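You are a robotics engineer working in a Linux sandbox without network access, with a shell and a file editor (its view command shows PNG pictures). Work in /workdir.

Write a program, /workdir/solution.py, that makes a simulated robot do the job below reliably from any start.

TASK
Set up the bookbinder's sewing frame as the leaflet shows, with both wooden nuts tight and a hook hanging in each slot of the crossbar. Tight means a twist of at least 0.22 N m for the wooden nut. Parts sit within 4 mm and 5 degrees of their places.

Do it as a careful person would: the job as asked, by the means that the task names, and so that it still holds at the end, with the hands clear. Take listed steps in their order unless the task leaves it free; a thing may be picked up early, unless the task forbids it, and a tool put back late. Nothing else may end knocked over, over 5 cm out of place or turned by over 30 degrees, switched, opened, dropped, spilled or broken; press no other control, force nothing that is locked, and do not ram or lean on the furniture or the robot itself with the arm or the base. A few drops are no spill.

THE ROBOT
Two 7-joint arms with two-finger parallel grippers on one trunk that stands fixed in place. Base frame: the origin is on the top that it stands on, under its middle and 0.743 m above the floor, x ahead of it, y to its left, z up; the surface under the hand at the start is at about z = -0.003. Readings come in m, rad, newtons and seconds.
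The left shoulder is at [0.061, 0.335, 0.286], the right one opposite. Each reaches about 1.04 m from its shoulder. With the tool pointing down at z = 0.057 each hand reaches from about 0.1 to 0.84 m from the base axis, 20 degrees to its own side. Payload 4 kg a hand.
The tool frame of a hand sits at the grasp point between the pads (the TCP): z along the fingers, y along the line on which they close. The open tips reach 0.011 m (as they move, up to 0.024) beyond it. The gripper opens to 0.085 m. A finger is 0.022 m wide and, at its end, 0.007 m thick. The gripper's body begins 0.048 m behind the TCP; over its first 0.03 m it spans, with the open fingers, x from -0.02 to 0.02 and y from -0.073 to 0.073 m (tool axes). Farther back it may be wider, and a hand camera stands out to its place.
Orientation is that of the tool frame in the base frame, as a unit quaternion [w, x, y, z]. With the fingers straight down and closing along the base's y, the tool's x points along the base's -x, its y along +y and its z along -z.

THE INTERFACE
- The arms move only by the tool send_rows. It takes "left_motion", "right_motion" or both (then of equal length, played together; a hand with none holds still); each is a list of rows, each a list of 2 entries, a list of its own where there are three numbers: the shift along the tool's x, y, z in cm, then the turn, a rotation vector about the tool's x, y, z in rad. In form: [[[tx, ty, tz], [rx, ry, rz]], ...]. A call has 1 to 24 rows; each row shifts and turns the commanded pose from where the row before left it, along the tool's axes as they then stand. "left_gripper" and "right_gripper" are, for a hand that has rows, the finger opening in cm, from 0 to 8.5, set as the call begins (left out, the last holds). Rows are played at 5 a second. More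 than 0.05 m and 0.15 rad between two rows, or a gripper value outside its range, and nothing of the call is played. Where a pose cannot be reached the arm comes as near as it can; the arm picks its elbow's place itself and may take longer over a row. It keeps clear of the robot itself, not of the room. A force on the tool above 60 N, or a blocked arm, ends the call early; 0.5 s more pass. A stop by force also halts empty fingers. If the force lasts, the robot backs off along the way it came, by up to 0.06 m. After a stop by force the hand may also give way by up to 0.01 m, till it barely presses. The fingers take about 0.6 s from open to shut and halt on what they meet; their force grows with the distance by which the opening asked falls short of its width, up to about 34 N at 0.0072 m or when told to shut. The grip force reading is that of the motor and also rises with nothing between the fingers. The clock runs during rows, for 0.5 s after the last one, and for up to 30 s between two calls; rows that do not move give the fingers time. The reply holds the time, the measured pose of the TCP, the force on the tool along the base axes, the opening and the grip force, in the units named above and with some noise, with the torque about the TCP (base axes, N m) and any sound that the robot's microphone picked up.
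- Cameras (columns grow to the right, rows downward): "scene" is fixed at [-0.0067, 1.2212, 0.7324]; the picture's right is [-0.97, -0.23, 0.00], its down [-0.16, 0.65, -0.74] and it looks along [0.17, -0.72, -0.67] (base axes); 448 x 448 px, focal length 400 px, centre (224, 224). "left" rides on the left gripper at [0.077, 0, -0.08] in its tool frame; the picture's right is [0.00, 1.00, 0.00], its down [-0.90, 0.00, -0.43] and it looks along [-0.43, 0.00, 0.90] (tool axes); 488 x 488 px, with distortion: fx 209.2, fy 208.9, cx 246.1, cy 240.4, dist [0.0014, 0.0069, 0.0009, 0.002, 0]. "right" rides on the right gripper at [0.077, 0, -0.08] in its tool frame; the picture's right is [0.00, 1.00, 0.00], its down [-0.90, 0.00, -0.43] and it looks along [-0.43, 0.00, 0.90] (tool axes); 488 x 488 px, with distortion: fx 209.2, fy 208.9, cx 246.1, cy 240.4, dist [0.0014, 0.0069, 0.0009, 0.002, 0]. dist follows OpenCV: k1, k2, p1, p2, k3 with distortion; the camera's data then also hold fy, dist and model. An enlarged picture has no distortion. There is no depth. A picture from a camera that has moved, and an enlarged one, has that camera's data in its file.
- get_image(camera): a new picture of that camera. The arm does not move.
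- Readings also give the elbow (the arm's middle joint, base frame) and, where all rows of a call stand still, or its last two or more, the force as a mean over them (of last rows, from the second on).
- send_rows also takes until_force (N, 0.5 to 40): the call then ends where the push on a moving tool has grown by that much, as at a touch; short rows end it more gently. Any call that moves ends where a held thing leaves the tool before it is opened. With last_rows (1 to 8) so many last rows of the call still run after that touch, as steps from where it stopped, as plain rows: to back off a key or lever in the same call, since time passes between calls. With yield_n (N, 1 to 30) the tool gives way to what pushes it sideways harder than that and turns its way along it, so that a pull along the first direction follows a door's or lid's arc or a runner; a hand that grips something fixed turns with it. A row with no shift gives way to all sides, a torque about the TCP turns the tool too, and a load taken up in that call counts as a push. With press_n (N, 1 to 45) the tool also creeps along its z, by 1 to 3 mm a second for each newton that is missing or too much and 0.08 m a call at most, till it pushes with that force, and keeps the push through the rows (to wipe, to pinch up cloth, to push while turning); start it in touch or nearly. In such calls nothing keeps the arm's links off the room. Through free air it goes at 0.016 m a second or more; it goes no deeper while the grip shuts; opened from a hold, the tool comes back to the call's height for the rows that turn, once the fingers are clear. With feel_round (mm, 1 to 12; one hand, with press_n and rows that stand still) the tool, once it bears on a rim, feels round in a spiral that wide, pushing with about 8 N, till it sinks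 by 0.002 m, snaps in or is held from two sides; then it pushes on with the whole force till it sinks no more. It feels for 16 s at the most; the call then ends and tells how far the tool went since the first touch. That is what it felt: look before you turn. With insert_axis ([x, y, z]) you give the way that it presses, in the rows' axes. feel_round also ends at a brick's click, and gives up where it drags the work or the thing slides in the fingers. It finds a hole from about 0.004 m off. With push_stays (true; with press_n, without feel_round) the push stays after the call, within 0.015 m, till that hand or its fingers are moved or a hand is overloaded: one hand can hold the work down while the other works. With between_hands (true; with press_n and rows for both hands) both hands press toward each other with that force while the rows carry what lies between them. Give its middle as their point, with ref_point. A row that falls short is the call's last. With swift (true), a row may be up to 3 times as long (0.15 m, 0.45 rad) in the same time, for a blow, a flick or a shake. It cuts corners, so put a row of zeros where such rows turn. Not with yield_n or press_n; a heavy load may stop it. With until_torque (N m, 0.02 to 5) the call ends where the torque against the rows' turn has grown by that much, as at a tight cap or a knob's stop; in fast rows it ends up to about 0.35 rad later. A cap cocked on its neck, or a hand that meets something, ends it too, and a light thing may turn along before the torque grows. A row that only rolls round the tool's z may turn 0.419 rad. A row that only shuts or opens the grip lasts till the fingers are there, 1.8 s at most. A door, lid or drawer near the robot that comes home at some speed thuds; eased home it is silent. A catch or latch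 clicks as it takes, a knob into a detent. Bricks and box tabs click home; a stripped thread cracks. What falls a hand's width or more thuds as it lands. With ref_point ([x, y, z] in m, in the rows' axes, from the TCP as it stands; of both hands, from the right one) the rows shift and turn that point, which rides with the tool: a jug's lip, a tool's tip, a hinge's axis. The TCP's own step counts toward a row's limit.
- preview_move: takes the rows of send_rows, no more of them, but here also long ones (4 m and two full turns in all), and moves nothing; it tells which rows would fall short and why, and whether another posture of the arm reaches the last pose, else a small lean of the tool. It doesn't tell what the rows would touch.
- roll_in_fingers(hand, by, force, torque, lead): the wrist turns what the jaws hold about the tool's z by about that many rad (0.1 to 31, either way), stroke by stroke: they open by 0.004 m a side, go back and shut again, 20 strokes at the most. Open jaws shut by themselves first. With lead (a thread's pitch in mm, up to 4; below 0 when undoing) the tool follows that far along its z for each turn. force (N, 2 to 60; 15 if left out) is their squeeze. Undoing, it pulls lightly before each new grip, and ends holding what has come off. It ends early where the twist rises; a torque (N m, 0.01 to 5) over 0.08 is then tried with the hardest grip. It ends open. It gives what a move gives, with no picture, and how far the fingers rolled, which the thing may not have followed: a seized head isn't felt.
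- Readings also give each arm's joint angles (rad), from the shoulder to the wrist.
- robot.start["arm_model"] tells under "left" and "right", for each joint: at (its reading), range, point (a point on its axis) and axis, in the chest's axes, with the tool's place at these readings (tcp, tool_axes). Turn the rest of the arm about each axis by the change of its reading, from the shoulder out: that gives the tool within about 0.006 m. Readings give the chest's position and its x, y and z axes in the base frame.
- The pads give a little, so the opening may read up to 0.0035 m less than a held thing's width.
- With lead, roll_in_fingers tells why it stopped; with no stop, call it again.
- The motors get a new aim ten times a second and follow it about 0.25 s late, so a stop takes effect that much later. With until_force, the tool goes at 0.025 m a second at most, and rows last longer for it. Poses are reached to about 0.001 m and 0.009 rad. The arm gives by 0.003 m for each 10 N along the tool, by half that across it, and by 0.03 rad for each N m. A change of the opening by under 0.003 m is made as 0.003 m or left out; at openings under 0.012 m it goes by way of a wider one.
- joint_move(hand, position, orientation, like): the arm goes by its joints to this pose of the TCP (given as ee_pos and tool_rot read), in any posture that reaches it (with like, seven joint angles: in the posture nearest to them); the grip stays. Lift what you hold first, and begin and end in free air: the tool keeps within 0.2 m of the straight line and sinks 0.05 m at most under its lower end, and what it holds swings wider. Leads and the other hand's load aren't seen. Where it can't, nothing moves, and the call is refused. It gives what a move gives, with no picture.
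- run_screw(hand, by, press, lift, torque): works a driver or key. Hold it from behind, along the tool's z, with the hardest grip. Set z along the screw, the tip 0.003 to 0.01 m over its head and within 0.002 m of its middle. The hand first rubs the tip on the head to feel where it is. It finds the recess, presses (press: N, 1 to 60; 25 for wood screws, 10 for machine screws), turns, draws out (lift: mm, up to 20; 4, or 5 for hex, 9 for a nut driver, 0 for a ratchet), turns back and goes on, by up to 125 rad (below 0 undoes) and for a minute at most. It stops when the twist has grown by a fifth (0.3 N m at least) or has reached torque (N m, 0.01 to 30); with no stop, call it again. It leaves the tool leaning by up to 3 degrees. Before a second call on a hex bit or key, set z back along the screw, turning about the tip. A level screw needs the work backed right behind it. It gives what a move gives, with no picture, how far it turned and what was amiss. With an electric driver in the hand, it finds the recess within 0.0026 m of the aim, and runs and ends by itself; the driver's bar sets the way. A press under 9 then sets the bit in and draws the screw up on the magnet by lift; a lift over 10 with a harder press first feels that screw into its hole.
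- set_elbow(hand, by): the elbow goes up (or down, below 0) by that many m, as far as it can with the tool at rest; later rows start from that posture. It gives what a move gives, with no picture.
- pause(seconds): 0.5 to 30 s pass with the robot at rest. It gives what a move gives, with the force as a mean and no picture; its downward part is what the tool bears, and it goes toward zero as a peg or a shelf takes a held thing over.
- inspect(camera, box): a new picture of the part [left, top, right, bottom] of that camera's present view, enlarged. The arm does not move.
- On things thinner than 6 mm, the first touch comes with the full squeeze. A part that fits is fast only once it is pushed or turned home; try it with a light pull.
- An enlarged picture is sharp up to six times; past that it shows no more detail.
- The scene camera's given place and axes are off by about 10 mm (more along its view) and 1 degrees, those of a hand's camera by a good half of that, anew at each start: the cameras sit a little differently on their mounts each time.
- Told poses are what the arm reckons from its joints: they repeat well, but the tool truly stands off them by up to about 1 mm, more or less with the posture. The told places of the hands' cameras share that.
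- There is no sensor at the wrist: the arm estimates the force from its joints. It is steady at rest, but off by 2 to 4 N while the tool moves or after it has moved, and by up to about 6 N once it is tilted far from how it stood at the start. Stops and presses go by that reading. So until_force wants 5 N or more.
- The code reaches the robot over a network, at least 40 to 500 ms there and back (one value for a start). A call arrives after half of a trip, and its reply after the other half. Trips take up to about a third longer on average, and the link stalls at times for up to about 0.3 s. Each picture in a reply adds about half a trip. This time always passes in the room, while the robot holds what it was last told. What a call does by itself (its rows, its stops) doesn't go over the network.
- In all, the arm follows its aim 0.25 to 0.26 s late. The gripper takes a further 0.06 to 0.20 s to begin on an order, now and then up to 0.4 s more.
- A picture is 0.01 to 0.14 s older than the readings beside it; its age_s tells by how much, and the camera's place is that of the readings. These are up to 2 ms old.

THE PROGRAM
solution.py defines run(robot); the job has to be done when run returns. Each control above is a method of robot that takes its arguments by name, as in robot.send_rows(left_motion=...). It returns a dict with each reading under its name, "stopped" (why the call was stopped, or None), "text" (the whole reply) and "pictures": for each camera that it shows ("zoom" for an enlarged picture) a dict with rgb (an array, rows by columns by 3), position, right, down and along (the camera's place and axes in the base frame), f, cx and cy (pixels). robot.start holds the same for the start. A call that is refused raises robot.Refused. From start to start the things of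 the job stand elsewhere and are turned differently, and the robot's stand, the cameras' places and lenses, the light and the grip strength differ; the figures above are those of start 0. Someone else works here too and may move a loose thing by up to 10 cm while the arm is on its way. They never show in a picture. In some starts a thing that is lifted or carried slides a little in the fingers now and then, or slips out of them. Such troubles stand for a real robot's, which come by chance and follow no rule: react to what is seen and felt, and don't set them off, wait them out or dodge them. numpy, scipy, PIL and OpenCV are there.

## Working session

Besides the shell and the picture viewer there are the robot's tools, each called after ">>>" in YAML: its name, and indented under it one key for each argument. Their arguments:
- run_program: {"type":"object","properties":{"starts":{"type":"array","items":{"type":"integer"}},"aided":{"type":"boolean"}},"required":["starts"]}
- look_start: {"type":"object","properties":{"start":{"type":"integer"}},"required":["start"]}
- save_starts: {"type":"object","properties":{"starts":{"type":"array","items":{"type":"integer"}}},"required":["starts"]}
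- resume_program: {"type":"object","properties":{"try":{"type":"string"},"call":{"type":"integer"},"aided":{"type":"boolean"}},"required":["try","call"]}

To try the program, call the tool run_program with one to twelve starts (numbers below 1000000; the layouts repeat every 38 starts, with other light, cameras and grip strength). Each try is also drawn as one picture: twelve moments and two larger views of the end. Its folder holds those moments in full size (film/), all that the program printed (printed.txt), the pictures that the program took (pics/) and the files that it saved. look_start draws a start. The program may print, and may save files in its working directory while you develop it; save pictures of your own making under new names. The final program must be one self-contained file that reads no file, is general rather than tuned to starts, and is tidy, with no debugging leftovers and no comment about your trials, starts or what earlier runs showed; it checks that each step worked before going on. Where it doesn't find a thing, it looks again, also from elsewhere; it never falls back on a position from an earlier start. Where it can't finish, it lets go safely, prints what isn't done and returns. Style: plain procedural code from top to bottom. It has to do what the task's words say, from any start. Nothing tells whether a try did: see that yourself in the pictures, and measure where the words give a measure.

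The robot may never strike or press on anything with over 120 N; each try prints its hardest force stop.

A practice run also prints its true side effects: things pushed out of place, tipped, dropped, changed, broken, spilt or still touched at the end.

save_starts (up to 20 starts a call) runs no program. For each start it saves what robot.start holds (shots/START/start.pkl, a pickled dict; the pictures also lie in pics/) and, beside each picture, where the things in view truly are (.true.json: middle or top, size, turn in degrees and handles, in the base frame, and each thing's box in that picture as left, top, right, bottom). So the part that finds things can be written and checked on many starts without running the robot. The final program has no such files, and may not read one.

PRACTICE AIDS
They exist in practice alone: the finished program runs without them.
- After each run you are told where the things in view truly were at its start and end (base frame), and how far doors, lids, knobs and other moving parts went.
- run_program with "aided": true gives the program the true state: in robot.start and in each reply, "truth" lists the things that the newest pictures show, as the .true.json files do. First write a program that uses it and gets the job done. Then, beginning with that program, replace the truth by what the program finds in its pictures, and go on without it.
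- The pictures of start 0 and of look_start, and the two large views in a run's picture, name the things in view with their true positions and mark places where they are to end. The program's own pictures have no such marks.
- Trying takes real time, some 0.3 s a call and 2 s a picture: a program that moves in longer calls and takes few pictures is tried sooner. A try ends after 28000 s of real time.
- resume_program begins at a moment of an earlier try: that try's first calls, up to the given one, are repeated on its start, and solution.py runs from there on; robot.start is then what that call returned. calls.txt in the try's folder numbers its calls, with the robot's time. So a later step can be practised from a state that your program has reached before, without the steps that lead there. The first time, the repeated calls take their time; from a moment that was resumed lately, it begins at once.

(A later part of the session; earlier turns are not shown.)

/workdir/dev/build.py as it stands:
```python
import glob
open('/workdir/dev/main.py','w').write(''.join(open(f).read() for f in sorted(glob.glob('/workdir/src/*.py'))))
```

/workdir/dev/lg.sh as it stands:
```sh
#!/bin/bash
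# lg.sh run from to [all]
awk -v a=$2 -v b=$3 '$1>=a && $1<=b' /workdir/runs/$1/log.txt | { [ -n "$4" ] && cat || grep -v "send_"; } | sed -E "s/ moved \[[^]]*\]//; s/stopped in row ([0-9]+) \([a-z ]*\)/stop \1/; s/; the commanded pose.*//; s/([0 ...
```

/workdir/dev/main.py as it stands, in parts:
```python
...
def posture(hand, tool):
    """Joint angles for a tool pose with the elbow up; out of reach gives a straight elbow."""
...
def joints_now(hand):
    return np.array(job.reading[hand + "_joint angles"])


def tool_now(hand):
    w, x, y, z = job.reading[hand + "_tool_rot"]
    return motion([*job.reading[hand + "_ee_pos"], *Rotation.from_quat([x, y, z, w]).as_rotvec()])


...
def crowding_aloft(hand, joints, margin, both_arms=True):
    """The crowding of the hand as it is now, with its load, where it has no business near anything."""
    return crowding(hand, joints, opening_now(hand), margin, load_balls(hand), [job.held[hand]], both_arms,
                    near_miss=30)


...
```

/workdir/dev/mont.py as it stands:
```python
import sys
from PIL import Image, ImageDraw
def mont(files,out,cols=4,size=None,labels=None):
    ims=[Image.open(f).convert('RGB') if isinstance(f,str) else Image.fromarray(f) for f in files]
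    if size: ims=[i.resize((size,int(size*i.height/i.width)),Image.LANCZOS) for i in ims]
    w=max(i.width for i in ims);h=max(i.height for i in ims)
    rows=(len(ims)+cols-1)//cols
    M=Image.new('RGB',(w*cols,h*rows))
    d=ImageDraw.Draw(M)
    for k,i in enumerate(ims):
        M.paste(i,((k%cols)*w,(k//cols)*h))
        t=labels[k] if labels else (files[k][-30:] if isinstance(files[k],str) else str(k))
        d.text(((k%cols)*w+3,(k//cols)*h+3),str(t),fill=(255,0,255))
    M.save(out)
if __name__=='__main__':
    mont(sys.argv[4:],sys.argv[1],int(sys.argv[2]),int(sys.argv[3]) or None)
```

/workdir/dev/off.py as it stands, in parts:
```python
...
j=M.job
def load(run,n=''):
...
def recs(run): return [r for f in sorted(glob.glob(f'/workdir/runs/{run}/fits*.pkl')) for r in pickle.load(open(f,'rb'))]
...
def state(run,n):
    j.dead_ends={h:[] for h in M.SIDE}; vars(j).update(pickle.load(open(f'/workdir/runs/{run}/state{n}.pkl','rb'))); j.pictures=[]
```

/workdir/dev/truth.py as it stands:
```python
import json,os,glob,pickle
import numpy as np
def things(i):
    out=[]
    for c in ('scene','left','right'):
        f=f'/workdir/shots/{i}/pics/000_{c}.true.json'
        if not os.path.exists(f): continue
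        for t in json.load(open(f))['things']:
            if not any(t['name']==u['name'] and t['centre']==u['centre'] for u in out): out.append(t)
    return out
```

```bash
cd /workdir && cat runs/051_start206/printed.txt | tail -22; grep -n "TEST DROP" runs/051_start206/log.txt; t=$(grep "TEST DROP" runs/051_start206/log.txt | tail -1 | awk '{print $1}'); dev/lg.sh 051_start206 $t 9999 a | grep -v "NUT\|look_at\|gripper" | sed -E 's/ M \[[^]]*\]//' | cut -c1-140 | head -90
```

```text
Trouble: the fingers met something on their way to the crossbar
Trouble: the crossbar is not where it was
Trouble: the nut is not where it was put
Trouble: the nut is not where it was put
Trouble: the nut is not where it was put
Trouble: the left arm finds no free way
Trouble: the left arm finds no free way
Trouble: the left arm finds no free way
Trouble: the left arm finds no free way
Trouble: the left arm finds no free way
stopped by the wrapper
34: 247.6 TEST DROP upright [503.8 192.2 147.8]
91: 583.3 TEST DROP crossbar [586.8 285.1 249.2]
125: 775.6 TEST DROP crossbar [609.7 267.3 304.5]
179:1024.6 TEST DROP nut [795.8 687.1 148. ]
202:1134.3 TEST DROP nut [331.8  18.2  74.5]
239:1337.1 TEST DROP nut [512.2 200.5 250.3]
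1337.1 TEST DROP nut [512.2 200.5 250.3]
1339.7 !! put_down the nut slipped out of the fingers state 7
1344.7 > seek nut
1344.7 > survey 
1423.3 suspect 7 nut 210 at [452. 237. 197.] err [-61. 32.7 191.8] yaw 0.1 tilt 0.0/180
1423.3 suspect 7 nut 42 at [514. 204. 10.] err [ 1. -0.2 4.5] yaw -0.0 tilt 0.0/180
1423.3 suspect 7 nut 42 at [560. 94. 14.] err [ 46.9 -109.6 9.2] yaw -0.2 tilt 0.0/180
1478.7 rest nut sup 0.95 at [513. 204. 6.] err [ 0. -0.3 1.4] yaw 0.1 tilt 179.1/180
1478.7 > spare_seat nut nut
1478.7 > drag_out nut
1514.2 rest nut sup 0.94 at [514. 204. 7.] err [ 0.7 -0.5 2.1] yaw 0.1 tilt 180.0/180
1514.2 > plan_drag nut
1514.2 < plan_drag 2.3 left tilt -17 way [39.9 2.2]
1537.2 send_ l {'until_force': 7} p [0.5175, 0.2008, 0.056] F [-1.1, 1.1, 1.1] w 0.0228 
1539.2 send_ l {'until_force': 7} p [0.5177, 0.1991, 0.0423] F [-1.3, 1.4, -0.1] w 0.0228 stop 7: force
1542.3 send_ l {'until_force': 20} p [0.5566, 0.2023, 0.0393] F [-2.7, 1.6, -0.1] w 0.0228 
1552.4 rest nut sup 0.15 at [553. 207. 6.] err [39.3 -1.6 1.3] yaw 0.1 tilt 180.0/180
1560.1 rest nut sup 0.14 at [550. 207. 9.] err [35.5 -2. 3.7] yaw 0.1 tilt 180.0/180
1560.1 !! drag_out the nut is not where it was put state 8
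1564.5 > seek nut
1564.5 > survey 
1649.8 suspect 8 nut 42 at [519. 232. 13.] err [ 4.5 22.5 8.1] yaw 0.0 tilt 0.0/180
1649.8 suspect 8 nut 42 at [561. 98. 13.] err [ 46.9 -111.5 8. ] yaw 0.1 tilt 0.0/180
1649.8 suspect 8 nut 42 at [435. 435. 13.] err [-79. 226.3 7.6] yaw -0.4 tilt 0.0/180
1662.0 rest nut sup 0.93 at [515. 209. 5.] err [ 0.5 -0.2 -0.2] yaw -0.0 tilt 178.9/180
1662.0 > spare_seat nut nut
1662.0 > drag_out nut
1698.4 rest nut sup 0.90 at [515. 208. 5.] err [ 0.6 -0.6 0.2] yaw -0.0 tilt 180.0/180
1698.4 > plan_drag nut
1698.4 < plan_drag 2.8 left tilt -17 way [40. -1.4]
1737.3 send_ l {'until_force': 7} p [0.517, 0.2053, 0.0541] F [-1.5, 1.2, 0.0] w 0.0221 
1739.2 send_ l {'until_force': 7} p [0.5179, 0.2045, 0.0425] F [-0.2, 0.4, -0.6] w 0.0221 stop 6: force
1742.3 send_ l {'until_force': 20} p [0.5578, 0.2038, 0.0402] F [-2.7, 0.3, -0.4] w 0.0221 
1752.2 rest nut sup 0.17 at [552. 207. 6.] err [38.4 -5.6 0.8] yaw -0.0 tilt 180.0/180
1758.7 rest nut sup 0.08 at [553. 209. 6.] err [39.1 -4.2 0.6] yaw -0.1 tilt 180.0/180
1758.7 !! drag_out the nut is not where it was put state 9
1762.5 > seek nut
1762.5 > survey 
1844.5 suspect 9 nut 42 at [514. 210. 9.] err [ 0.2 -3. 4.1] yaw 0.0 tilt 0.0/180
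1844.5 suspect 9 nut 42 at [563. 96. 13.] err [ 49.2 -116.9 8.2] yaw 0.2 tilt 0.0/180
1844.5 suspect 9 nut 42 at [434. 435. 13.] err [-79.6 222.2 7.6] yaw -0.4 tilt 0.0/180
1864.8 rest nut sup 0.92 at [515. 214. 5.] err [ 0.8 0.5 -0.5] yaw 0.0 tilt 179.1/180
1864.8 > spare_seat nut nut
1864.8 > drag_out nut
1907.9 rest nut sup 0.90 at [515. 213. 6.] err [ 0.9 -0.1 0.7] yaw 0.0 tilt 180.0/180
1907.9 > plan_drag nut
1907.9 < plan_drag 3.0 left tilt -26 way [40. 0.]
1944.9 send_ l {'until_force': 7} p [0.5204, 0.2109, 0.0552] F [0.3, 1.6, -0.2] w 0.0221 
1946.8 send_ l {'until_force': 7} p [0.521, 0.2105, 0.0431] F [-1.9, 0.2, -0.6] w 0.0221 stop 6: force
1950.0 send_ l {'until_force': 20} p [0.5604, 0.2111, 0.0404] F [-2.0, 1.8, -1.9] w 0.0221 
1960.8 rest nut sup 0.22 at [554. 212. 5.] err [41. -4.5 -0.4] yaw 0.0 tilt 180.0/180
1968.2 rest nut sup 0.15 at [551. 213. 7.] err [37.7 -2.7 2.1] yaw 0.0 tilt 180.0/180
1968.2 !! drag_out the nut is not where it was put state 10
1972.1 > seek nut
1972.1 > survey 
2053.9 suspect 10 nut 42 at [563. 97. 13.] err [ 49.9 -118.8 7.9] yaw -0.4 tilt 0.0/180
2053.9 suspect 10 nut 42 at [433. 436. 13.] err [-79.6 220.1 7.7] yaw -0.4 tilt 0.0/180
2053.9 suspect 10 nut 42 at [513. 212. 8.] err [-0.3 -3.9 3.1] yaw -0.0 tilt 0.0/180
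2132.2 rest nut sup 0.85 at [513. 216. 6.] err [0.4 0.1 1.2] yaw -0.1 tilt 178.5/180
2132.2 > spare_seat nut nut
2132.2 > drag_out nut
2175.3 rest nut sup 0.93 at [513. 216. 7.] err [-0. -0.4 2.3] yaw -0.0 tilt 180.0/180
2175.3 > plan_drag nut
2175.3 < plan_drag 3.2 left tilt -34 way [ 28.3 -28.3]
2204.8 send_ l {'until_force': 7} p [0.5198, 0.2163, 0.0564] F [0.9, -0.2, -1.7] w 0.0223 
2206.6 send_ l {'until_force': 7} p [0.5199, 0.2163, 0.0428] F [0.0, -0.2, 0.6] w 0.0223 stop 6: force
2209.9 send_ l {'until_force': 20} p [0.5479, 0.1882, 0.0408] F [-2.0, 1.1, -1.5] w 0.0223 
2213.9 !! drag_out the left arm finds no free way state 11
2215.2 send_ l {} p [0.5865, 0.1884, 0.1295] F [-0.8, 0.4, -3.0] w 0.0852 ['left hand out of reach, approached as far as the arm can: row 2 
2217.7 > spare_seat nut nut
2217.7 > pick_up nut nut
2217.7 !! pick_up the left arm finds no free way state 12
2248.6 send_ l {} p [0.5849, 0.1885, 0.1393] F [-1.2, 1.1, -2.8] w 0.0852 ['left hand out of reach, approached as far as the arm can: row 1 
2251.2 > spare_seat nut nut
2251.2 > pick_up nut nut
2251.2 !! pick_up the left arm finds no free way state 13
2282.2 send_ l {} p [0.5833, 0.1894, 0.1487] F [-0.9, 0.1, -2.7] w 0.0852 ['left hand out of reach, approached as far as the arm can: row 1 
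2284.7 > spare_seat nut nut
2284.7 > pick_up nut nut
2284.7 !! pick_up the left arm finds no free way state 14
2315.7 send_ l {} p [0.582, 0.1898, 0.1586] F [-0.1, -0.6, -2.9] w 0.0852 ['left hand out of reach, approached as far as the arm can: row 1 
2318.2 > spare_seat nut nut
2318.2 > pick_up nut nut
2318.2 !! pick_up the left arm finds no free way state 15
2318.2 FINAL u[0.8 0.6 0.3] y0.0 t0 u[ 0.5 -0.5 0.3] y0.0 t0 c[ 0.3 -0.3 0. ] y0.0 t0 n[ -23.2 60.2 -188.8] y-0.0 t180 n[ 0.8 0.6 12.2] y-0.
2318.2 end; real 3188 s, cpu 1119 s, 332 MB
```

```bash
cd /workdir && cat dev/off.py dev/t14.py dev/resume.py dev/ed.py; cat dev/v.py | head -40
```

```text
import sys,os; sys.path.insert(0,'/workdir/dev'); os.system('python /workdir/dev/build.py')
import main as M, pickle, numpy as np, time, cv2, glob
from mont import mont
from truth import things
np.set_printoptions(precision=4,suppress=True,linewidth=200,legacy='1.25')
j=M.job
def load(run,n=''):
    d=pickle.load(open(f'/workdir/runs/{run}/survey{n}.pkl','rb')); j.snapshot=d
    class R: start=d['reading']
    M.begin(R); j.mount=d['mount']; j.votes=d['votes'] if 'depths' in d else []; j.cloud=d['cloud']; j.known_free=d['known_free']
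    for hand,data,reading in d['raw']:
        j.reading=reading; p=M.new_picture(hand,data); p.rgb=data['rgb']
        if 'depths' in d: p.depth=d['depths'][len(j.pictures)]; j.pictures.append(p)
        else: M.add_to_map(p)
    if 'depths' not in d:
        d['depths']=[p.depth for p in j.pictures]; d['votes']=j.votes; pickle.dump(d,open(f'/workdir/runs/{run}/survey.pkl','wb'))
    j.reading=d['reading']; M.rebuild_map()
    T=list(d['truth']); i=int(run.split('start')[1])%38
    for t in things(i if i!=9 else 47):
        if not any(t['name']==u['name'] and np.allclose(t['centre'][:2],u['centre'][:2],atol=.004) for u in T): T.append(t)
    return T
def topview(T=(),k=2):
    X=j.cloud; H=np.full((220,140),-1.,np.float32); i=np.round((X[:,1]+1)/.01).astype(int); c=np.round((X[:,0]+.3)/.01).astype(int); ok=(i>=0)&(c>=0)&(i<220)&(c<140)
    np.maximum.at(H,(i[ok],c[ok]),X[ok,2]); v=cv2.applyColorMap(np.clip((H+.05)*255/.35,0,255).astype(np.uint8),cv2.COLORMAP_TURBO)[...,::-1]*(H>-.5)[...,None]
    G=M.grid(np.arange(220)*.01-1,np.arange(140)*.01-.3)[:,::-1]; out=((G@j.room[:,:2].T+j.room[:,2]).max(1)>0).reshape(220,140); v[out&(H<-.5)]=70
    v=cv2.resize(v.astype(np.uint8),None,fx=k,fy=k,interpolation=0); px=lambda p:(int((p[0]+.305)*100*k),int((p[1]+1.005)*100*k))
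    for t in T:
        if t['name'] in('wooden nut','frame upright','crossbar','tape hook'): cv2.circle(v,px(t['centre']),4,(255,255,255))
    for p in j.pictures: cv2.circle(v,px(p.pose[:3,3]),1,(255,0,255),-1)
    return np.ascontiguousarray(v[::-1])
RUNS=sorted({int(f.split('/')[3].split('start')[1]):f.split('/')[3] for f in sorted(glob.glob('/workdir/runs/*/survey.pkl')) if f.split('/')[3]>'014'}.values(),key=lambda r:int(r.split('start')[1]))

NAME={'bed':'sewing frame bed','upright':'frame upright','crossbar':'crossbar','nut':'wooden nut','hook':'tape hook'}
def truepose(kind,t,s):
    c=np.array(t['centre']); T=M.shift(*c)@M.turn('z',np.radians(t['yaw']))
    if kind=='upright' and t['tilt']>45: T=T@M.turn('x',-np.pi/2)
    return T@M.shift(*(np.array({'bed':(0,.049,.017),'upright':(0,0,-.1065),'crossbar':(0,0,-.01),'nut':(0,0,-.0125),'hook':(0,0,.0193)}[kind])*s))
def tscale(T): b=[t for t in T if t['name']=='sewing frame bed'][0]; return b['size'][0]/.34,b['foot_top_z'][0]

def recs(run): return [r for f in sorted(glob.glob(f'/workdir/runs/{run}/fits*.pkl')) for r in pickle.load(open(f,'rb'))]
def setup(r):
    class R: start=r['pictures'][0][2]
    M.begin(R); j.mount=r['mount']; j.scale=r['scale']; j.table=r['table']; j.parts=[M.new_part(k,p) for k,p in r['others']]; pics=[]
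    for h,d,rd in r['pictures']:
        j.reading=rd; p=M.new_picture(h,d); p.rgb=d['rgb']; pics.append(p)
    for h,(k,ih,P) in r.get('held',{}).items():
        q=[q for q in j.parts if q.kind==k and np.allclose(q.pose,P)][0]; q.in_hand=ih; j.held[h]=q
    if r['tag']=='held':
        for p in pics: p.pose=pics[-1].tool@np.linalg.inv(p.tool)@p.pose; p.tool=pics[-1].tool
    return M.new_part(r['kind'],r['before']),pics
def true_of(r):
    ts=[t for t in r['truth'] if t['name']==NAME[r['kind']]]
    return min((truepose(r['kind'],t,r['scale']) for t in ts),key=lambda P:np.linalg.norm(P[:3,3]-r['after'][:3,3])) if ts else None
def draw(p,part,names,k=1.5,crop=None):
    im=cv2.resize(p.rgb,None,fx=k,fy=k,interpolation=cv2.INTER_CUBIC); E=np.vstack([M.EDGES[n] for n in names]); X=M.outline(p,part.pose,E)[0]; seen=M.in_sight(p,part,X)
    for u,s in zip((M.project(p,X)+.5)*k-.5,seen):
        if s: cv2.circle(im,(int(u[0]*16),int(u[1]*16)),18,(0,255,255),-1,cv2.LINE_AA,4)
    return im
def load2(run,n):
    """a later survey, with the first one's pictures"""
    load(run); first=j.pictures; T0=j.snapshot['truth']; s=pickle.load(open(f'/workdir/runs/{run}/survey1.pkl','rb'))['scale']
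    ghosts=[M.new_part(k,truepose(k,t,s)) for t in load(run) for k in M.COUNT if t['name']==NAME[k]]
    load(run,n); d=j.snapshot; j.first_pictures=first; j.scale,j.table=d['scale'],d['table']; j.parts=[M.new_part(k,p) for k,p in d['parts']]; j.in_vain=1
    j.first_places=np.vstack([M.part_balls(g) for g in ghosts]); j.erased+=[M.part_balls(p)[:,:3] for p in j.parts]; M.rebuild_map()
    j.bed=M.new_part('bed',truepose('bed',[t for t in T0 if t['name']==NAME['bed']][0],s))
    return d['truth']
def state(run,n):
    j.dead_ends={h:[] for h in M.SIDE}; vars(j).update(pickle.load(open(f'/workdir/runs/{run}/state{n}.pkl','rb'))); j.pictures=[]
from off import *
for run,n,kind in [a.split(':') for a in sys.argv[1:]]:
    state(run,n); part=[p for p in j.parts if p.kind==kind and not p.seat and p.tried][-1]; t=time.time()
    print(run,kind,'scale',j.scale,'in bed',(np.linalg.inv(j.bed.pose)@part.pose)[:3].round(3).tolist())
    picks,costs=M.grasps(part.kind,part.pose); w=M.grip_width(part.kind,part.pose)
    for hand in M.SIDE:
        c=costs+M.reach_cost(hand,M.drawn_back(picks,kind,part.pose),picks,w,part); print(' ',hand,'grasps',np.isfinite(c).sum(),c.min())
    r=M.plan_drag(part)
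    print('  drag',r[:2],'tilt',M.tilt_of(r[2]),'way in bed',j.bed.pose[:3,:3].T@r[3][:3,3],'tool y in bed',j.bed.pose[:3,:3].T@r[2][:3,1],'%.0f s'%(time.time()-t))
"""Restores the job of an earlier wrapped try, for resume_program."""
import pickle, numpy as np
def restore(M,robot,run,n):
    j=M.job; d=pickle.load(open(f'/workdir/runs/{run}/survey.pkl','rb')); M.begin(robot); j.mount=d['mount']; first=[]
    for (hand,data,reading),depth in zip(d['raw'],d['depths']):
        j.reading=reading; p=M.new_picture(hand,data); p.depth=depth; p.aim=p.tool; first.append(p)
    vars(j).update(pickle.load(open(f'/workdir/runs/{run}/state{n}.pkl','rb')))
    j.robot,j.reading,j.first_pictures,j.pictures=robot,robot.start,first,list(first)
    j.aim={h:M.tool_now(h) for h in M.SIDE}
def carry_on(M):
    M.back_off(); M.persist(M.next_step,40); M.persist(M.clear_hands,3)
def sub(f,a,b,n=1):
    s=open('/workdir/src/'+f).read(); assert s.count(a)==n,(f,a,s.count(a)); open('/workdir/src/'+f,'w').write(s.replace(a,b))
def fn(f,name,new):
    s=open('/workdir/src/'+f).read(); i=s.index('def '+name+'('); k=s.find('\n\n\n',i); k=len(s)-1 if k<0 else k
    open('/workdir/src/'+f,'w').write(s[:i]+new.strip('\n')+s[k:] if new else s[:i]+s[k+3:])
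"""v.py run tag:kind:index[:pic,pic] ... : overlays of recorded fits"""
from off import *
R=recs(sys.argv[1]); ims=[]
for a in sys.argv[2:]:
    a=a.split(':'); r=[r for r in R if r['tag']==a[0] and r['kind']==a[1]][int(a[2])]; part,pics=setup(r); part.pose=r['after']
    names=[part.kind]+{'upright':['tenon'],'hook':['shank']}.get(part.kind,[])
    ims+=[draw(pics[int(k)],part,names,1) for k in (a[3].split(',') if len(a)>3 else range(len(pics)))]
mont(ims,'/tmp/a.png',min(4,len(ims)))
```

```bash
cd /workdir/dev && cat > /tmp/q.py <<'E'
import sys; sys.path.insert(0,'/workdir/dev')
from off import *
R=[r for r in recs('051_start206') if r['kind']=='nut' and r['pictures'] and r['pictures'][-1][2]['time']>1400]
ims=[]
for r in (R[0],R[1],R[2],R[-1]):
    print(r['pictures'][-1][2]['time'],len(r['pictures']))
    ims+=[r['pictures'][-2][1]['rgb'],r['pictures'][-1][1]['rgb']]
mont(ims,'/tmp/a.png',4)
print([(t['name'],t['centre'],t['yaw'],t['size']) for t in R[0]['truth'] if t['name'] in('sewing frame bed','leaflet')])
E
python /tmp/q.py; python t14.py 051_start206:11:nut
```

```text
1478.7 4
1514.2 4
1552.4 4
2175.3 4
[('sewing frame bed', [0.502, 0.363, 0.009], -132.0, [0.315, 0.176, 0.032]), ('leaflet', [0.715, 0.102, 0.117], -144.0, [0.391, 0.179, 0.247]), ('leaflet', [0.182, -0.473, 0.117], -134.0, [0.391, 0.179, 0.247]), ('sewing frame bed', [0.502, 0.363, 0.009], -132.0, [0.315, 0.176, 0.032]), ('leaflet', [0.715, 0.102, 0.117], -144.0, [0.391, 0.179, 0.247]), ('leaflet', [0.182, -0.473, 0.117], -134.0, [0.391, 0.179, 0.247])]Traceback (most recent call last):
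  File "/workdir/dev/t14.py", line 3, in <module>
    state(run,n); part=[p for p in j.parts if p.kind==kind and not p.seat and p.tried][-1]; t=time.time()
                       ~~~~~~~~~~~~~~~~~~~~~~~~~~~~~~~~~~~~~~~~~~~~~~~~~~~~~~~~~~~~~~~^^^^
IndexError: list index out of range
```

View /tmp/a.png

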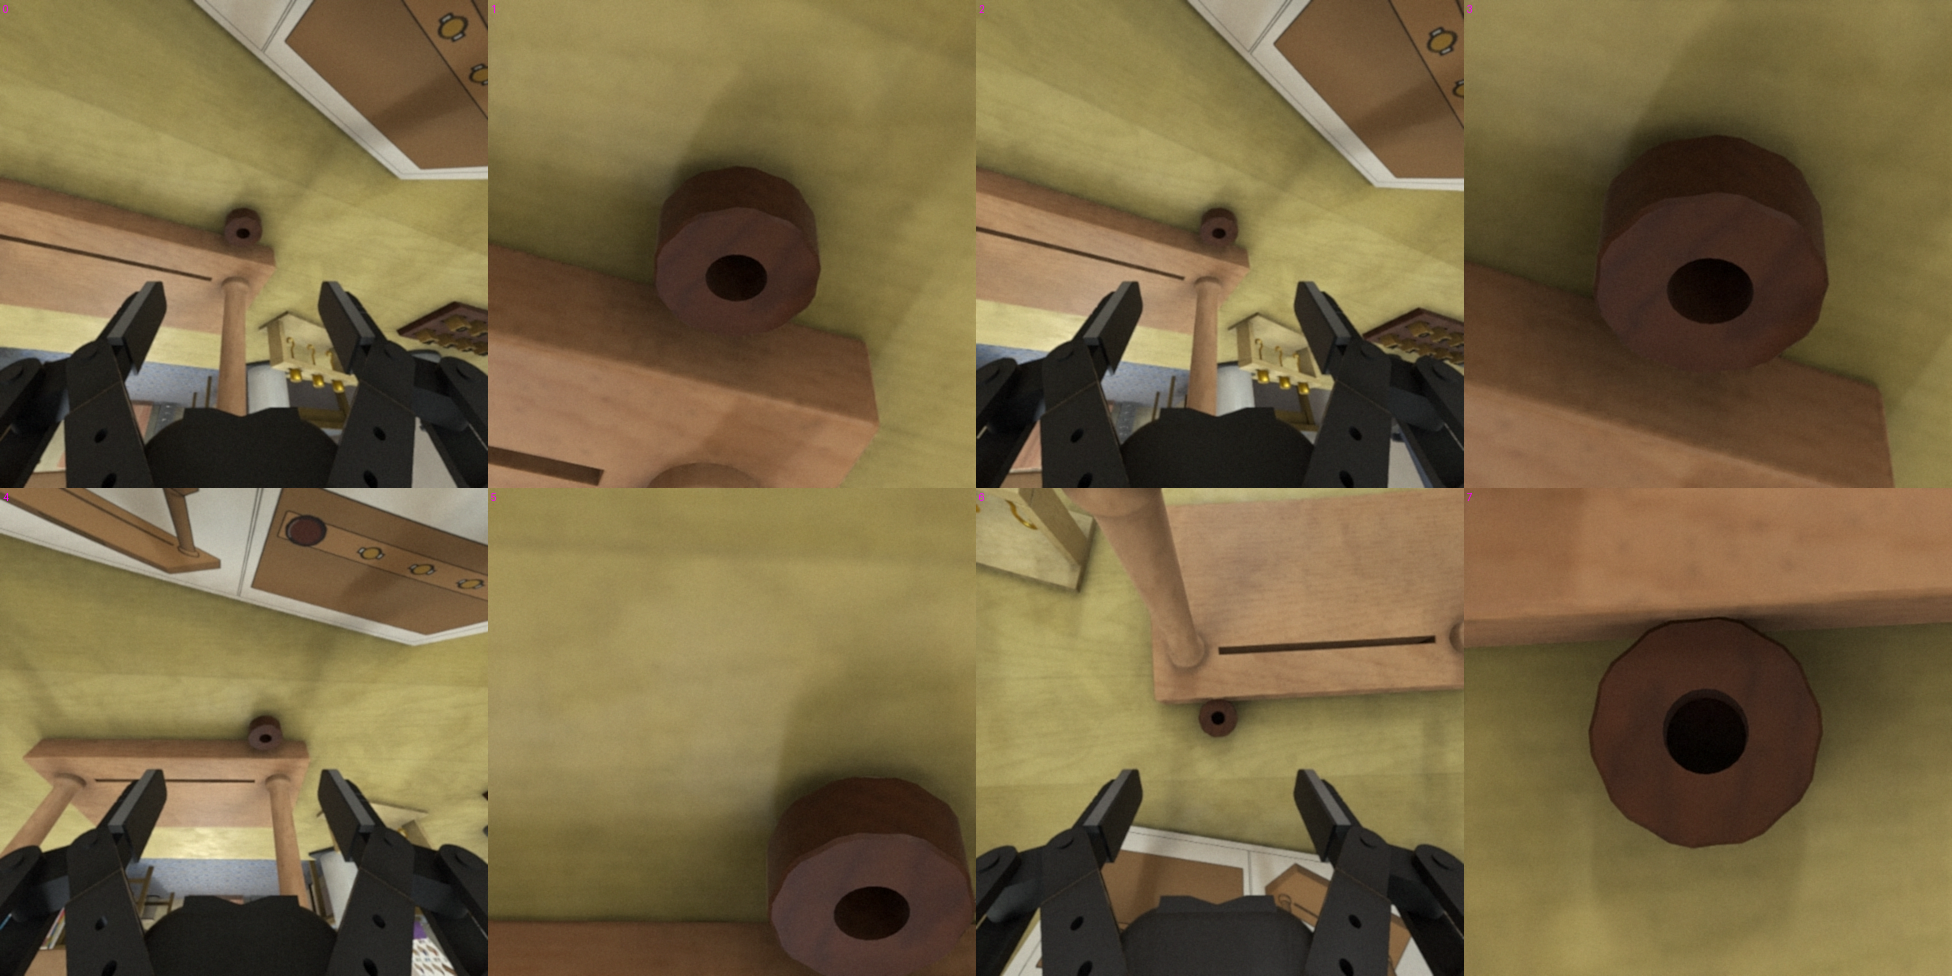

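```bash
cd /workdir && python - <<'E'
import glob,re,os
for run in sorted(glob.glob('runs/*')):
    if not os.path.exists(run+'/log.txt'): continue
    L=[l for l in open(run+'/log.txt').read().split('\n') if 'NUT' not in l]
    for i,l in enumerate(L):
        if '< plan_drag' in l:
            before=[x for x in L[:i] if ' rest ' in x][-1]
            after=[x for x in L[i:i+12] if ' rest ' in x or '!!' in x][:1]
            F=[re.search(r'F \[.*?\]',x)[0] for x in L[i:i+8] if "until_force': 20" in x]
            print(run[5:],before.split()[2],re.search(r'tilt \S+',before)[0],'|',l.split('plan_drag')[1],F,'|',[re.sub(r'moved \[.*?\] at \[.*?\]| yaw.*|  +',' ',x)[7:] for x in after])
E
sed -n 1,400p runs/051_start206/calls.txt >/dev/null; awk '$2>1530 && $2<1546' runs/051_start206/calls.txt
```

```text
042_start165 upright tilt 90.5/90 |  8.4 left tilt -17 way [ -8.1 119.7] ['F [0.1, -0.3, 1.2]', 'F [0.9, -1.9, 1.2]'] | ['rest upright sup 0.36   err [-2.1 22.8 -0.5] ']
045_start182 upright tilt 90.2/90 |  6.9 left tilt 9 way [-75.8 -25.7] ['F [1.3, 1.2, 3.4]'] | ['rest upright sup 0.76   err [ 1.6 0.4 -1.2] ']
046_start180 nut tilt 85.3/90 |  2.3 left tilt -52 way [52.2 29.5] ['F [0.1, -0.7, 0.0]'] | ['rest nut sup 0.72   err [-0.2 -1.4 -0.2] ']
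047_start181 crossbar tilt 0.0/0 |  4.0 left tilt -9 way [53.7 59.3] ['F [-2.5, -2.6, 5.3]'] | ['rest crossbar sup 0.96   err [-0.7 0. 1. ] ']
050_start198 crossbar tilt 0.0/0 |  2.1 right tilt 17 way [  6.  -39.5] ['F [-1.3, 4.2, 3.8]'] | ['rest crossbar sup 0.30   err [ -8.1 -18. 1.4] ']
050_start202 crossbar tilt 0.0/0 |  2.0 left tilt 26 way [21.5 33.7] ['F [-4.2, -1.7, 5.2]'] | ['rest crossbar sup 0.37   err [ 6.1 11. 0.6] ']
050_start203 upright tilt 90.2/90 |  3.3 right tilt -9 way [ 70.7 -37.4] ['F [-2.8, 1.7, 9.1]'] | ['rest upright sup 0.84   err [-0.2 -0. 0.3] ']
051_start204 crossbar tilt 0.0/0 |  12.0 right tilt 17 way [-14.6 -37.2] ['F [1.7, 3.7, 0.9]'] | ['rest crossbar sup 0.86   err [-0.6 -0.7 1.7] ']
051_start204 nut tilt 161.4/161 |  4.9 right tilt -0 way [-20.4 -56.4] ['F [0.8, 1.7, 6.0]'] | ['rest nut sup 0.07   err [-23.5 -62.5 1.8] ']
051_start206 crossbar tilt 0.0/0 |  3.1 left tilt 26 way [ 29.8 -26.7] ['F [-2.9, 3.0, 3.3]'] | ['rest crossbar sup 0.91   err [0.5 0.5 2.6] ']
051_start206 nut tilt 180.0/180 |  2.3 left tilt -17 way [39.9  2.2] ['F [-2.7, 1.6, -0.1]'] | ['rest nut sup 0.15   err [39.3 -1.6 1.3] ']
051_start206 nut tilt 180.0/180 |  2.8 left tilt -17 way [40.  -1.4] ['F [-2.7, 0.3, -0.4]'] | ['rest nut sup 0.17   err [38.4 -5.6 0.8] ']
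051_start206 nut tilt 180.0/180 |  3.0 left tilt -26 way [40.  0.] ['F [-2.0, 1.8, -1.9]'] | ['rest nut sup 0.22   err [41. -4.5 -0.4] ']
051_start206 nut tilt 180.0/180 |  3.2 left tilt -34 way [ 28.3 -28.3] ['F [-2.0, 1.1, -1.5]'] | ['!! drag_out the left arm finds no free way state 11']
051_start207 crossbar tilt 0.0/0 |  inf left tilt -52 way [0. 0.] [] | ['!! drag_out no hand gets at the crossbar state 2']
051_start207 crossbar tilt 0.0/0 |  inf left tilt -52 way [0. 0.] [] | ['!! drag_out no hand gets at the crossbar state 3']
051_start207 crossbar tilt 0.0/0 |  inf left tilt -52 way [-0. -0.] [] | ['!! drag_out no hand gets at the crossbar state 4']
051_start207 crossbar tilt 2.3/0 |  inf left tilt -52 way [-0. -0.] [] | ['!! drag_out no hand gets at the crossbar state 5']
051_start207 crossbar tilt 0.0/0 |  inf left tilt -52 way [-0. -0.] [] | ['!! drag_out no hand gets at the crossbar state 6']
051_start207 crossbar tilt 0.0/0 |  inf left tilt -52 way [0. 0.] [] | ['!! drag_out no hand gets at the crossbar state 7']
051_start207 crossbar tilt 0.0/0 |  inf left tilt -52 way [-0. -0.] [] | ['!! drag_out no hand gets at the crossbar state 8']
051_start207 crossbar tilt 0.0/0 |  inf left tilt -52 way [0. 0.] [] | ['!! drag_out no hand gets at the crossbar state 9']
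051_start208 hook tilt 81.7/82 |  5.2 right tilt -43 way [-36.5 -93.1] ['F [-1.2, 1.4, -0.8]'] | ['rest hook sup 0.09   err [-32.5 -90.4 2.3] ']
051_start208 hook tilt 82.9/83 |  7.6 left tilt -52 way [29.9 52. ] ['F [1.6, -1.3, 0.4]'] | ['rest hook sup 0.47   err [23.7 43.5 4. ] ']
724 1531.2 s send_rows
725 1533.4 s joint_move
726 1537.2 s send_rows
727 1539.2 s send_rows
728 1540.0 s send_rows
729 1542.3 s send_rows
730 1543.1 s send_rows
731 1544.8 s send_rows
```

```bash
cd /workdir && cat > solution.py <<'E'
import numpy as np
from scipy.spatial.transform import Rotation as R
def show(tag,r):
    print(tag,*[r[k] for k in('left_ee_pos','left_force','stopped') if k in r],[(t['centre'],t['yaw'],t['tilt']) for t in r.get('truth',[]) if 'time' not in r and t['name']=='wooden nut' and t['centre'][2]<.1])
def run(robot):
    S=[[0,0,0],[0,0,0]]; w,x,y,z=robot.start['left_tool_rot']; T=R.from_quat([x,y,z,w]).as_matrix().T
    row=lambda *v:[(T@v).tolist(),[0,0,0]]
    show('start',robot.start); show('start',robot.get_image(camera='left'))
    robot.inspect(camera='left',box=[166,120,326,280])
    for k in range(2):
        show('down',robot.send_rows(left_motion=[row(0,0,-.1),S,S]))
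    show('',robot.get_image(camera='left')); robot.inspect(camera='left',box=[166,120,326,280])
    for k in range(4):
        show('drag',robot.send_rows(left_motion=[row(.5,0,0)])); show('',robot.get_image(camera='left')); robot.inspect(camera='left',box=[166,120,326,280])
E
```

```text
(no output)
```

>>> resume_program:
  try: "051_start206"
  call: 727
  aided: true

```text
start 206: the program ran to its end; ended at 1547 s after 18 calls; force stops 0; side effects: sf bar was dropped, not set down; sf post1 was dropped, not set down; picture: runs/054_start206/film.png
truly, at the start (base frame, m): sewing frame bed middle [0.502, 0.363, 0.009], turned -132.0 degrees; frame upright middle [0.384, 0.496, 0.092], turned 162.0 degrees; frame upright middle [0.66, 0.773, 0.092], turned -160.0 degrees; crossbar middle [0.678, 0.506, 0.003], turned -45.0 degrees; tape hook middle [0.267, 0.221, 0.046], turned -149.0 degrees; tape hook middle [0.223, 0.194, 0.046], turned -149.0 degrees; tape hook middle [0.18, 0.168, 0.046], turned -149.0 degrees; wooden nut middle [0.819, 0.71, 0.005], turned -94.0 degrees; wooden nut middle [0.683, 0.619, 0.005], turned -133.0 degrees; letter o type middle [0.212, -0.031, 0.011], turned -134.0 degrees; hook stand middle [0.223, 0.194, 0.028], turned -149.0 degrees; letter a type middle [0.175, 0.004, 0.011], turned -134.0 degrees; letter p type middle [0.181, -0.064, 0.011], turned -134.0 degrees; letter e type middle [0.144, -0.029, 0.011], turned -134.0 degrees; letter r type middle [0.15, -0.097, 0.011], turned -134.0 degrees; letter g type middle [0.113, -0.062, 0.011], turned -134.0 degrees
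truly, at the end (base frame, m): sewing frame bed middle [0.502, 0.363, 0.009], turned -132.0 degrees; frame upright middle [0.62, 0.424, 0.099], turned -132.0 degrees; frame upright middle [0.453, 0.239, 0.099], turned -132.0 degrees; crossbar middle [0.536, 0.332, 0.173], turned -132.0 degrees; tape hook middle [0.267, 0.221, 0.046], turned -149.0 degrees; tape hook middle [0.223, 0.194, 0.046], turned -149.0 degrees; tape hook middle [0.18, 0.168, 0.046], turned -149.0 degrees; wooden nut middle [0.513, 0.209, 0.005], turned 120.0 degrees; wooden nut middle [0.62, 0.424, 0.206], turned 162.0 degrees; leaflet middle [0.715, 0.102, 0.117], turned -144.0 degrees; hook stand middle [0.223, 0.194, 0.028], turned -149.0 degrees; letter o type middle [0.212, -0.031, 0.011], turned -134.0 degrees; letter a type middle [0.175, 0.004, 0.011], turned -134.0 degrees; leaflet middle [0.182, -0.473, 0.117], turned -134.0 degrees; letter p type middle [0.181, -0.064, 0.011], turned -134.0 degrees; upright stand middle [0.76, 0.585, 0.008], turned -136.0 degrees
start [0.5179, 0.1992, 0.0425] [-1.3, 1.4, -0.1] stopped in row 7 (left hand): the force on the tool changed by as much as was asked; the commanded pose now lies on the row's line, as far along as the tool got []
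start None [([0.514, 0.204, 0.005], 116.0, 177)]
down [0.5177, 0.2001, 0.0424] [-0.9, -0.4, 3.1] None []
down [0.5176, 0.2001, 0.0423] [-0.6, -0.2, 4.3] None []
 None [([0.513, 0.204, 0.005], 116.0, 179)]
drag [0.5219, 0.1993, 0.0416] [-3.1, -0.4, 3.0] None []
 None [([0.516, 0.205, 0.006], 117.0, 169)]
drag [0.527, 0.2005, 0.04] [-4.6, 0.4, 0.8] None []
 None [([0.516, 0.206, 0.006], 118.0, 163)]
drag [0.5326, 0.1999, 0.0402] [-2.3, -0.8, 1.0] None []
 None [([0.514, 0.208, 0.005], 120.0, 175)]
drag [0.5374, 0.1995, 0.0406] [-1.4, 0.2, 1.3] None []
 None [([0.513, 0.209, 0.005], 120.0, 180)]
```

```bash
cd /workdir/dev && grep -m2 "out of reach" ../runs/051_start206/log.txt | cut -c1-400; cat > /tmp/q.py <<'E'
import sys; sys.path.insert(0,'/workdir/dev')
from off import *
for n in (11,12,15):
    state('051_start206',n); h='left'
    print(n,M.posture(h,j.aim[h]),M.joints_now(h),j.aim[h][:3,3],M.tool_now(h)[:3,3],M.crowding_aloft(h,M.posture(h,j.aim[h])[None],.09))
print(pickle.load(open(glob.glob('/workdir/shots/*/start.pkl')[0],'rb'))['arm_model']['left'].keys() if 0 else [x['range'] for x in pickle.load(open(glob.glob('/workdir/shots/*/start.pkl')[0],'rb'))['arm_model']['left']['joints']])
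E
python /tmp/q.py
```

```text
2215.2    send_ l {} p [0.5865, 0.1884, 0.1295] F [-0.8, 0.4, -3.0] M [0.11, 0.15, -0.11] w 0.0852  ['left hand out of reach, approached as far as the arm can: row 2 (row 2: joint 6 at its end (1 is at the shoulder); short by 0.007 m and 0.017 rad)']
2248.6    send_ l {} p [0.5849, 0.1885, 0.1393] F [-1.2, 1.1, -2.8] M [-0.06, -0.06, 0.03] w 0.0852  ['left hand out of reach, approached as far as the arm can: row 1 (row 1: joint 6 at its end (1 is at the shoulder); short by 0.004 m and 0.0 rad)']
11 [ 0.1999  1.2985  0.      0.3857 -0.1257  2.048  -0.2258] [ 0.194  1.293 -0.023  0.396 -0.105  2.04  -0.227] [0.5879 0.1879 0.1085] [0.5872 0.1881 0.1087] [inf]
12 [ 0.1999  1.2966  0.      0.1669 -0.1456  2.2667 -0.2615] [ 0.159  1.265 -0.225  0.405  0.058  2.053 -0.279] [0.5879 0.1879 0.1785] [0.5865 0.1884 0.1294] [inf]
15 [ 0.1999  1.1086  0.      0.     -0.2238  2.616  -0.3622] [ 0.148  1.199 -0.248  0.459  0.07   2.047 -0.291] [0.5879 0.1879 0.3885] [0.5819 0.1896 0.1587] [inf]Traceback (most recent call last):
  File "/tmp/q.py", line 6, in <module>
    print(pickle.load(open(glob.glob('/workdir/shots/*/start.pkl')[0],'rb'))['arm_model']['left'].keys() if 0 else [x['range'] for x in pickle.load(open(glob.glob('/workdir/shots/*/start.pkl')[0],'rb'))['arm_model']['left']['joints']])
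                                                                                                                                        ~~~~~~~~~~~~~~~~~~~~~~~~~~~~~~~~~~~~~~~~~~~~~~~~~~~~~~~~~~~~~~~~~~~~~~~~~~~~~~~~~~~~~~~^^^^^^^^^^
KeyError: 'joints'
```

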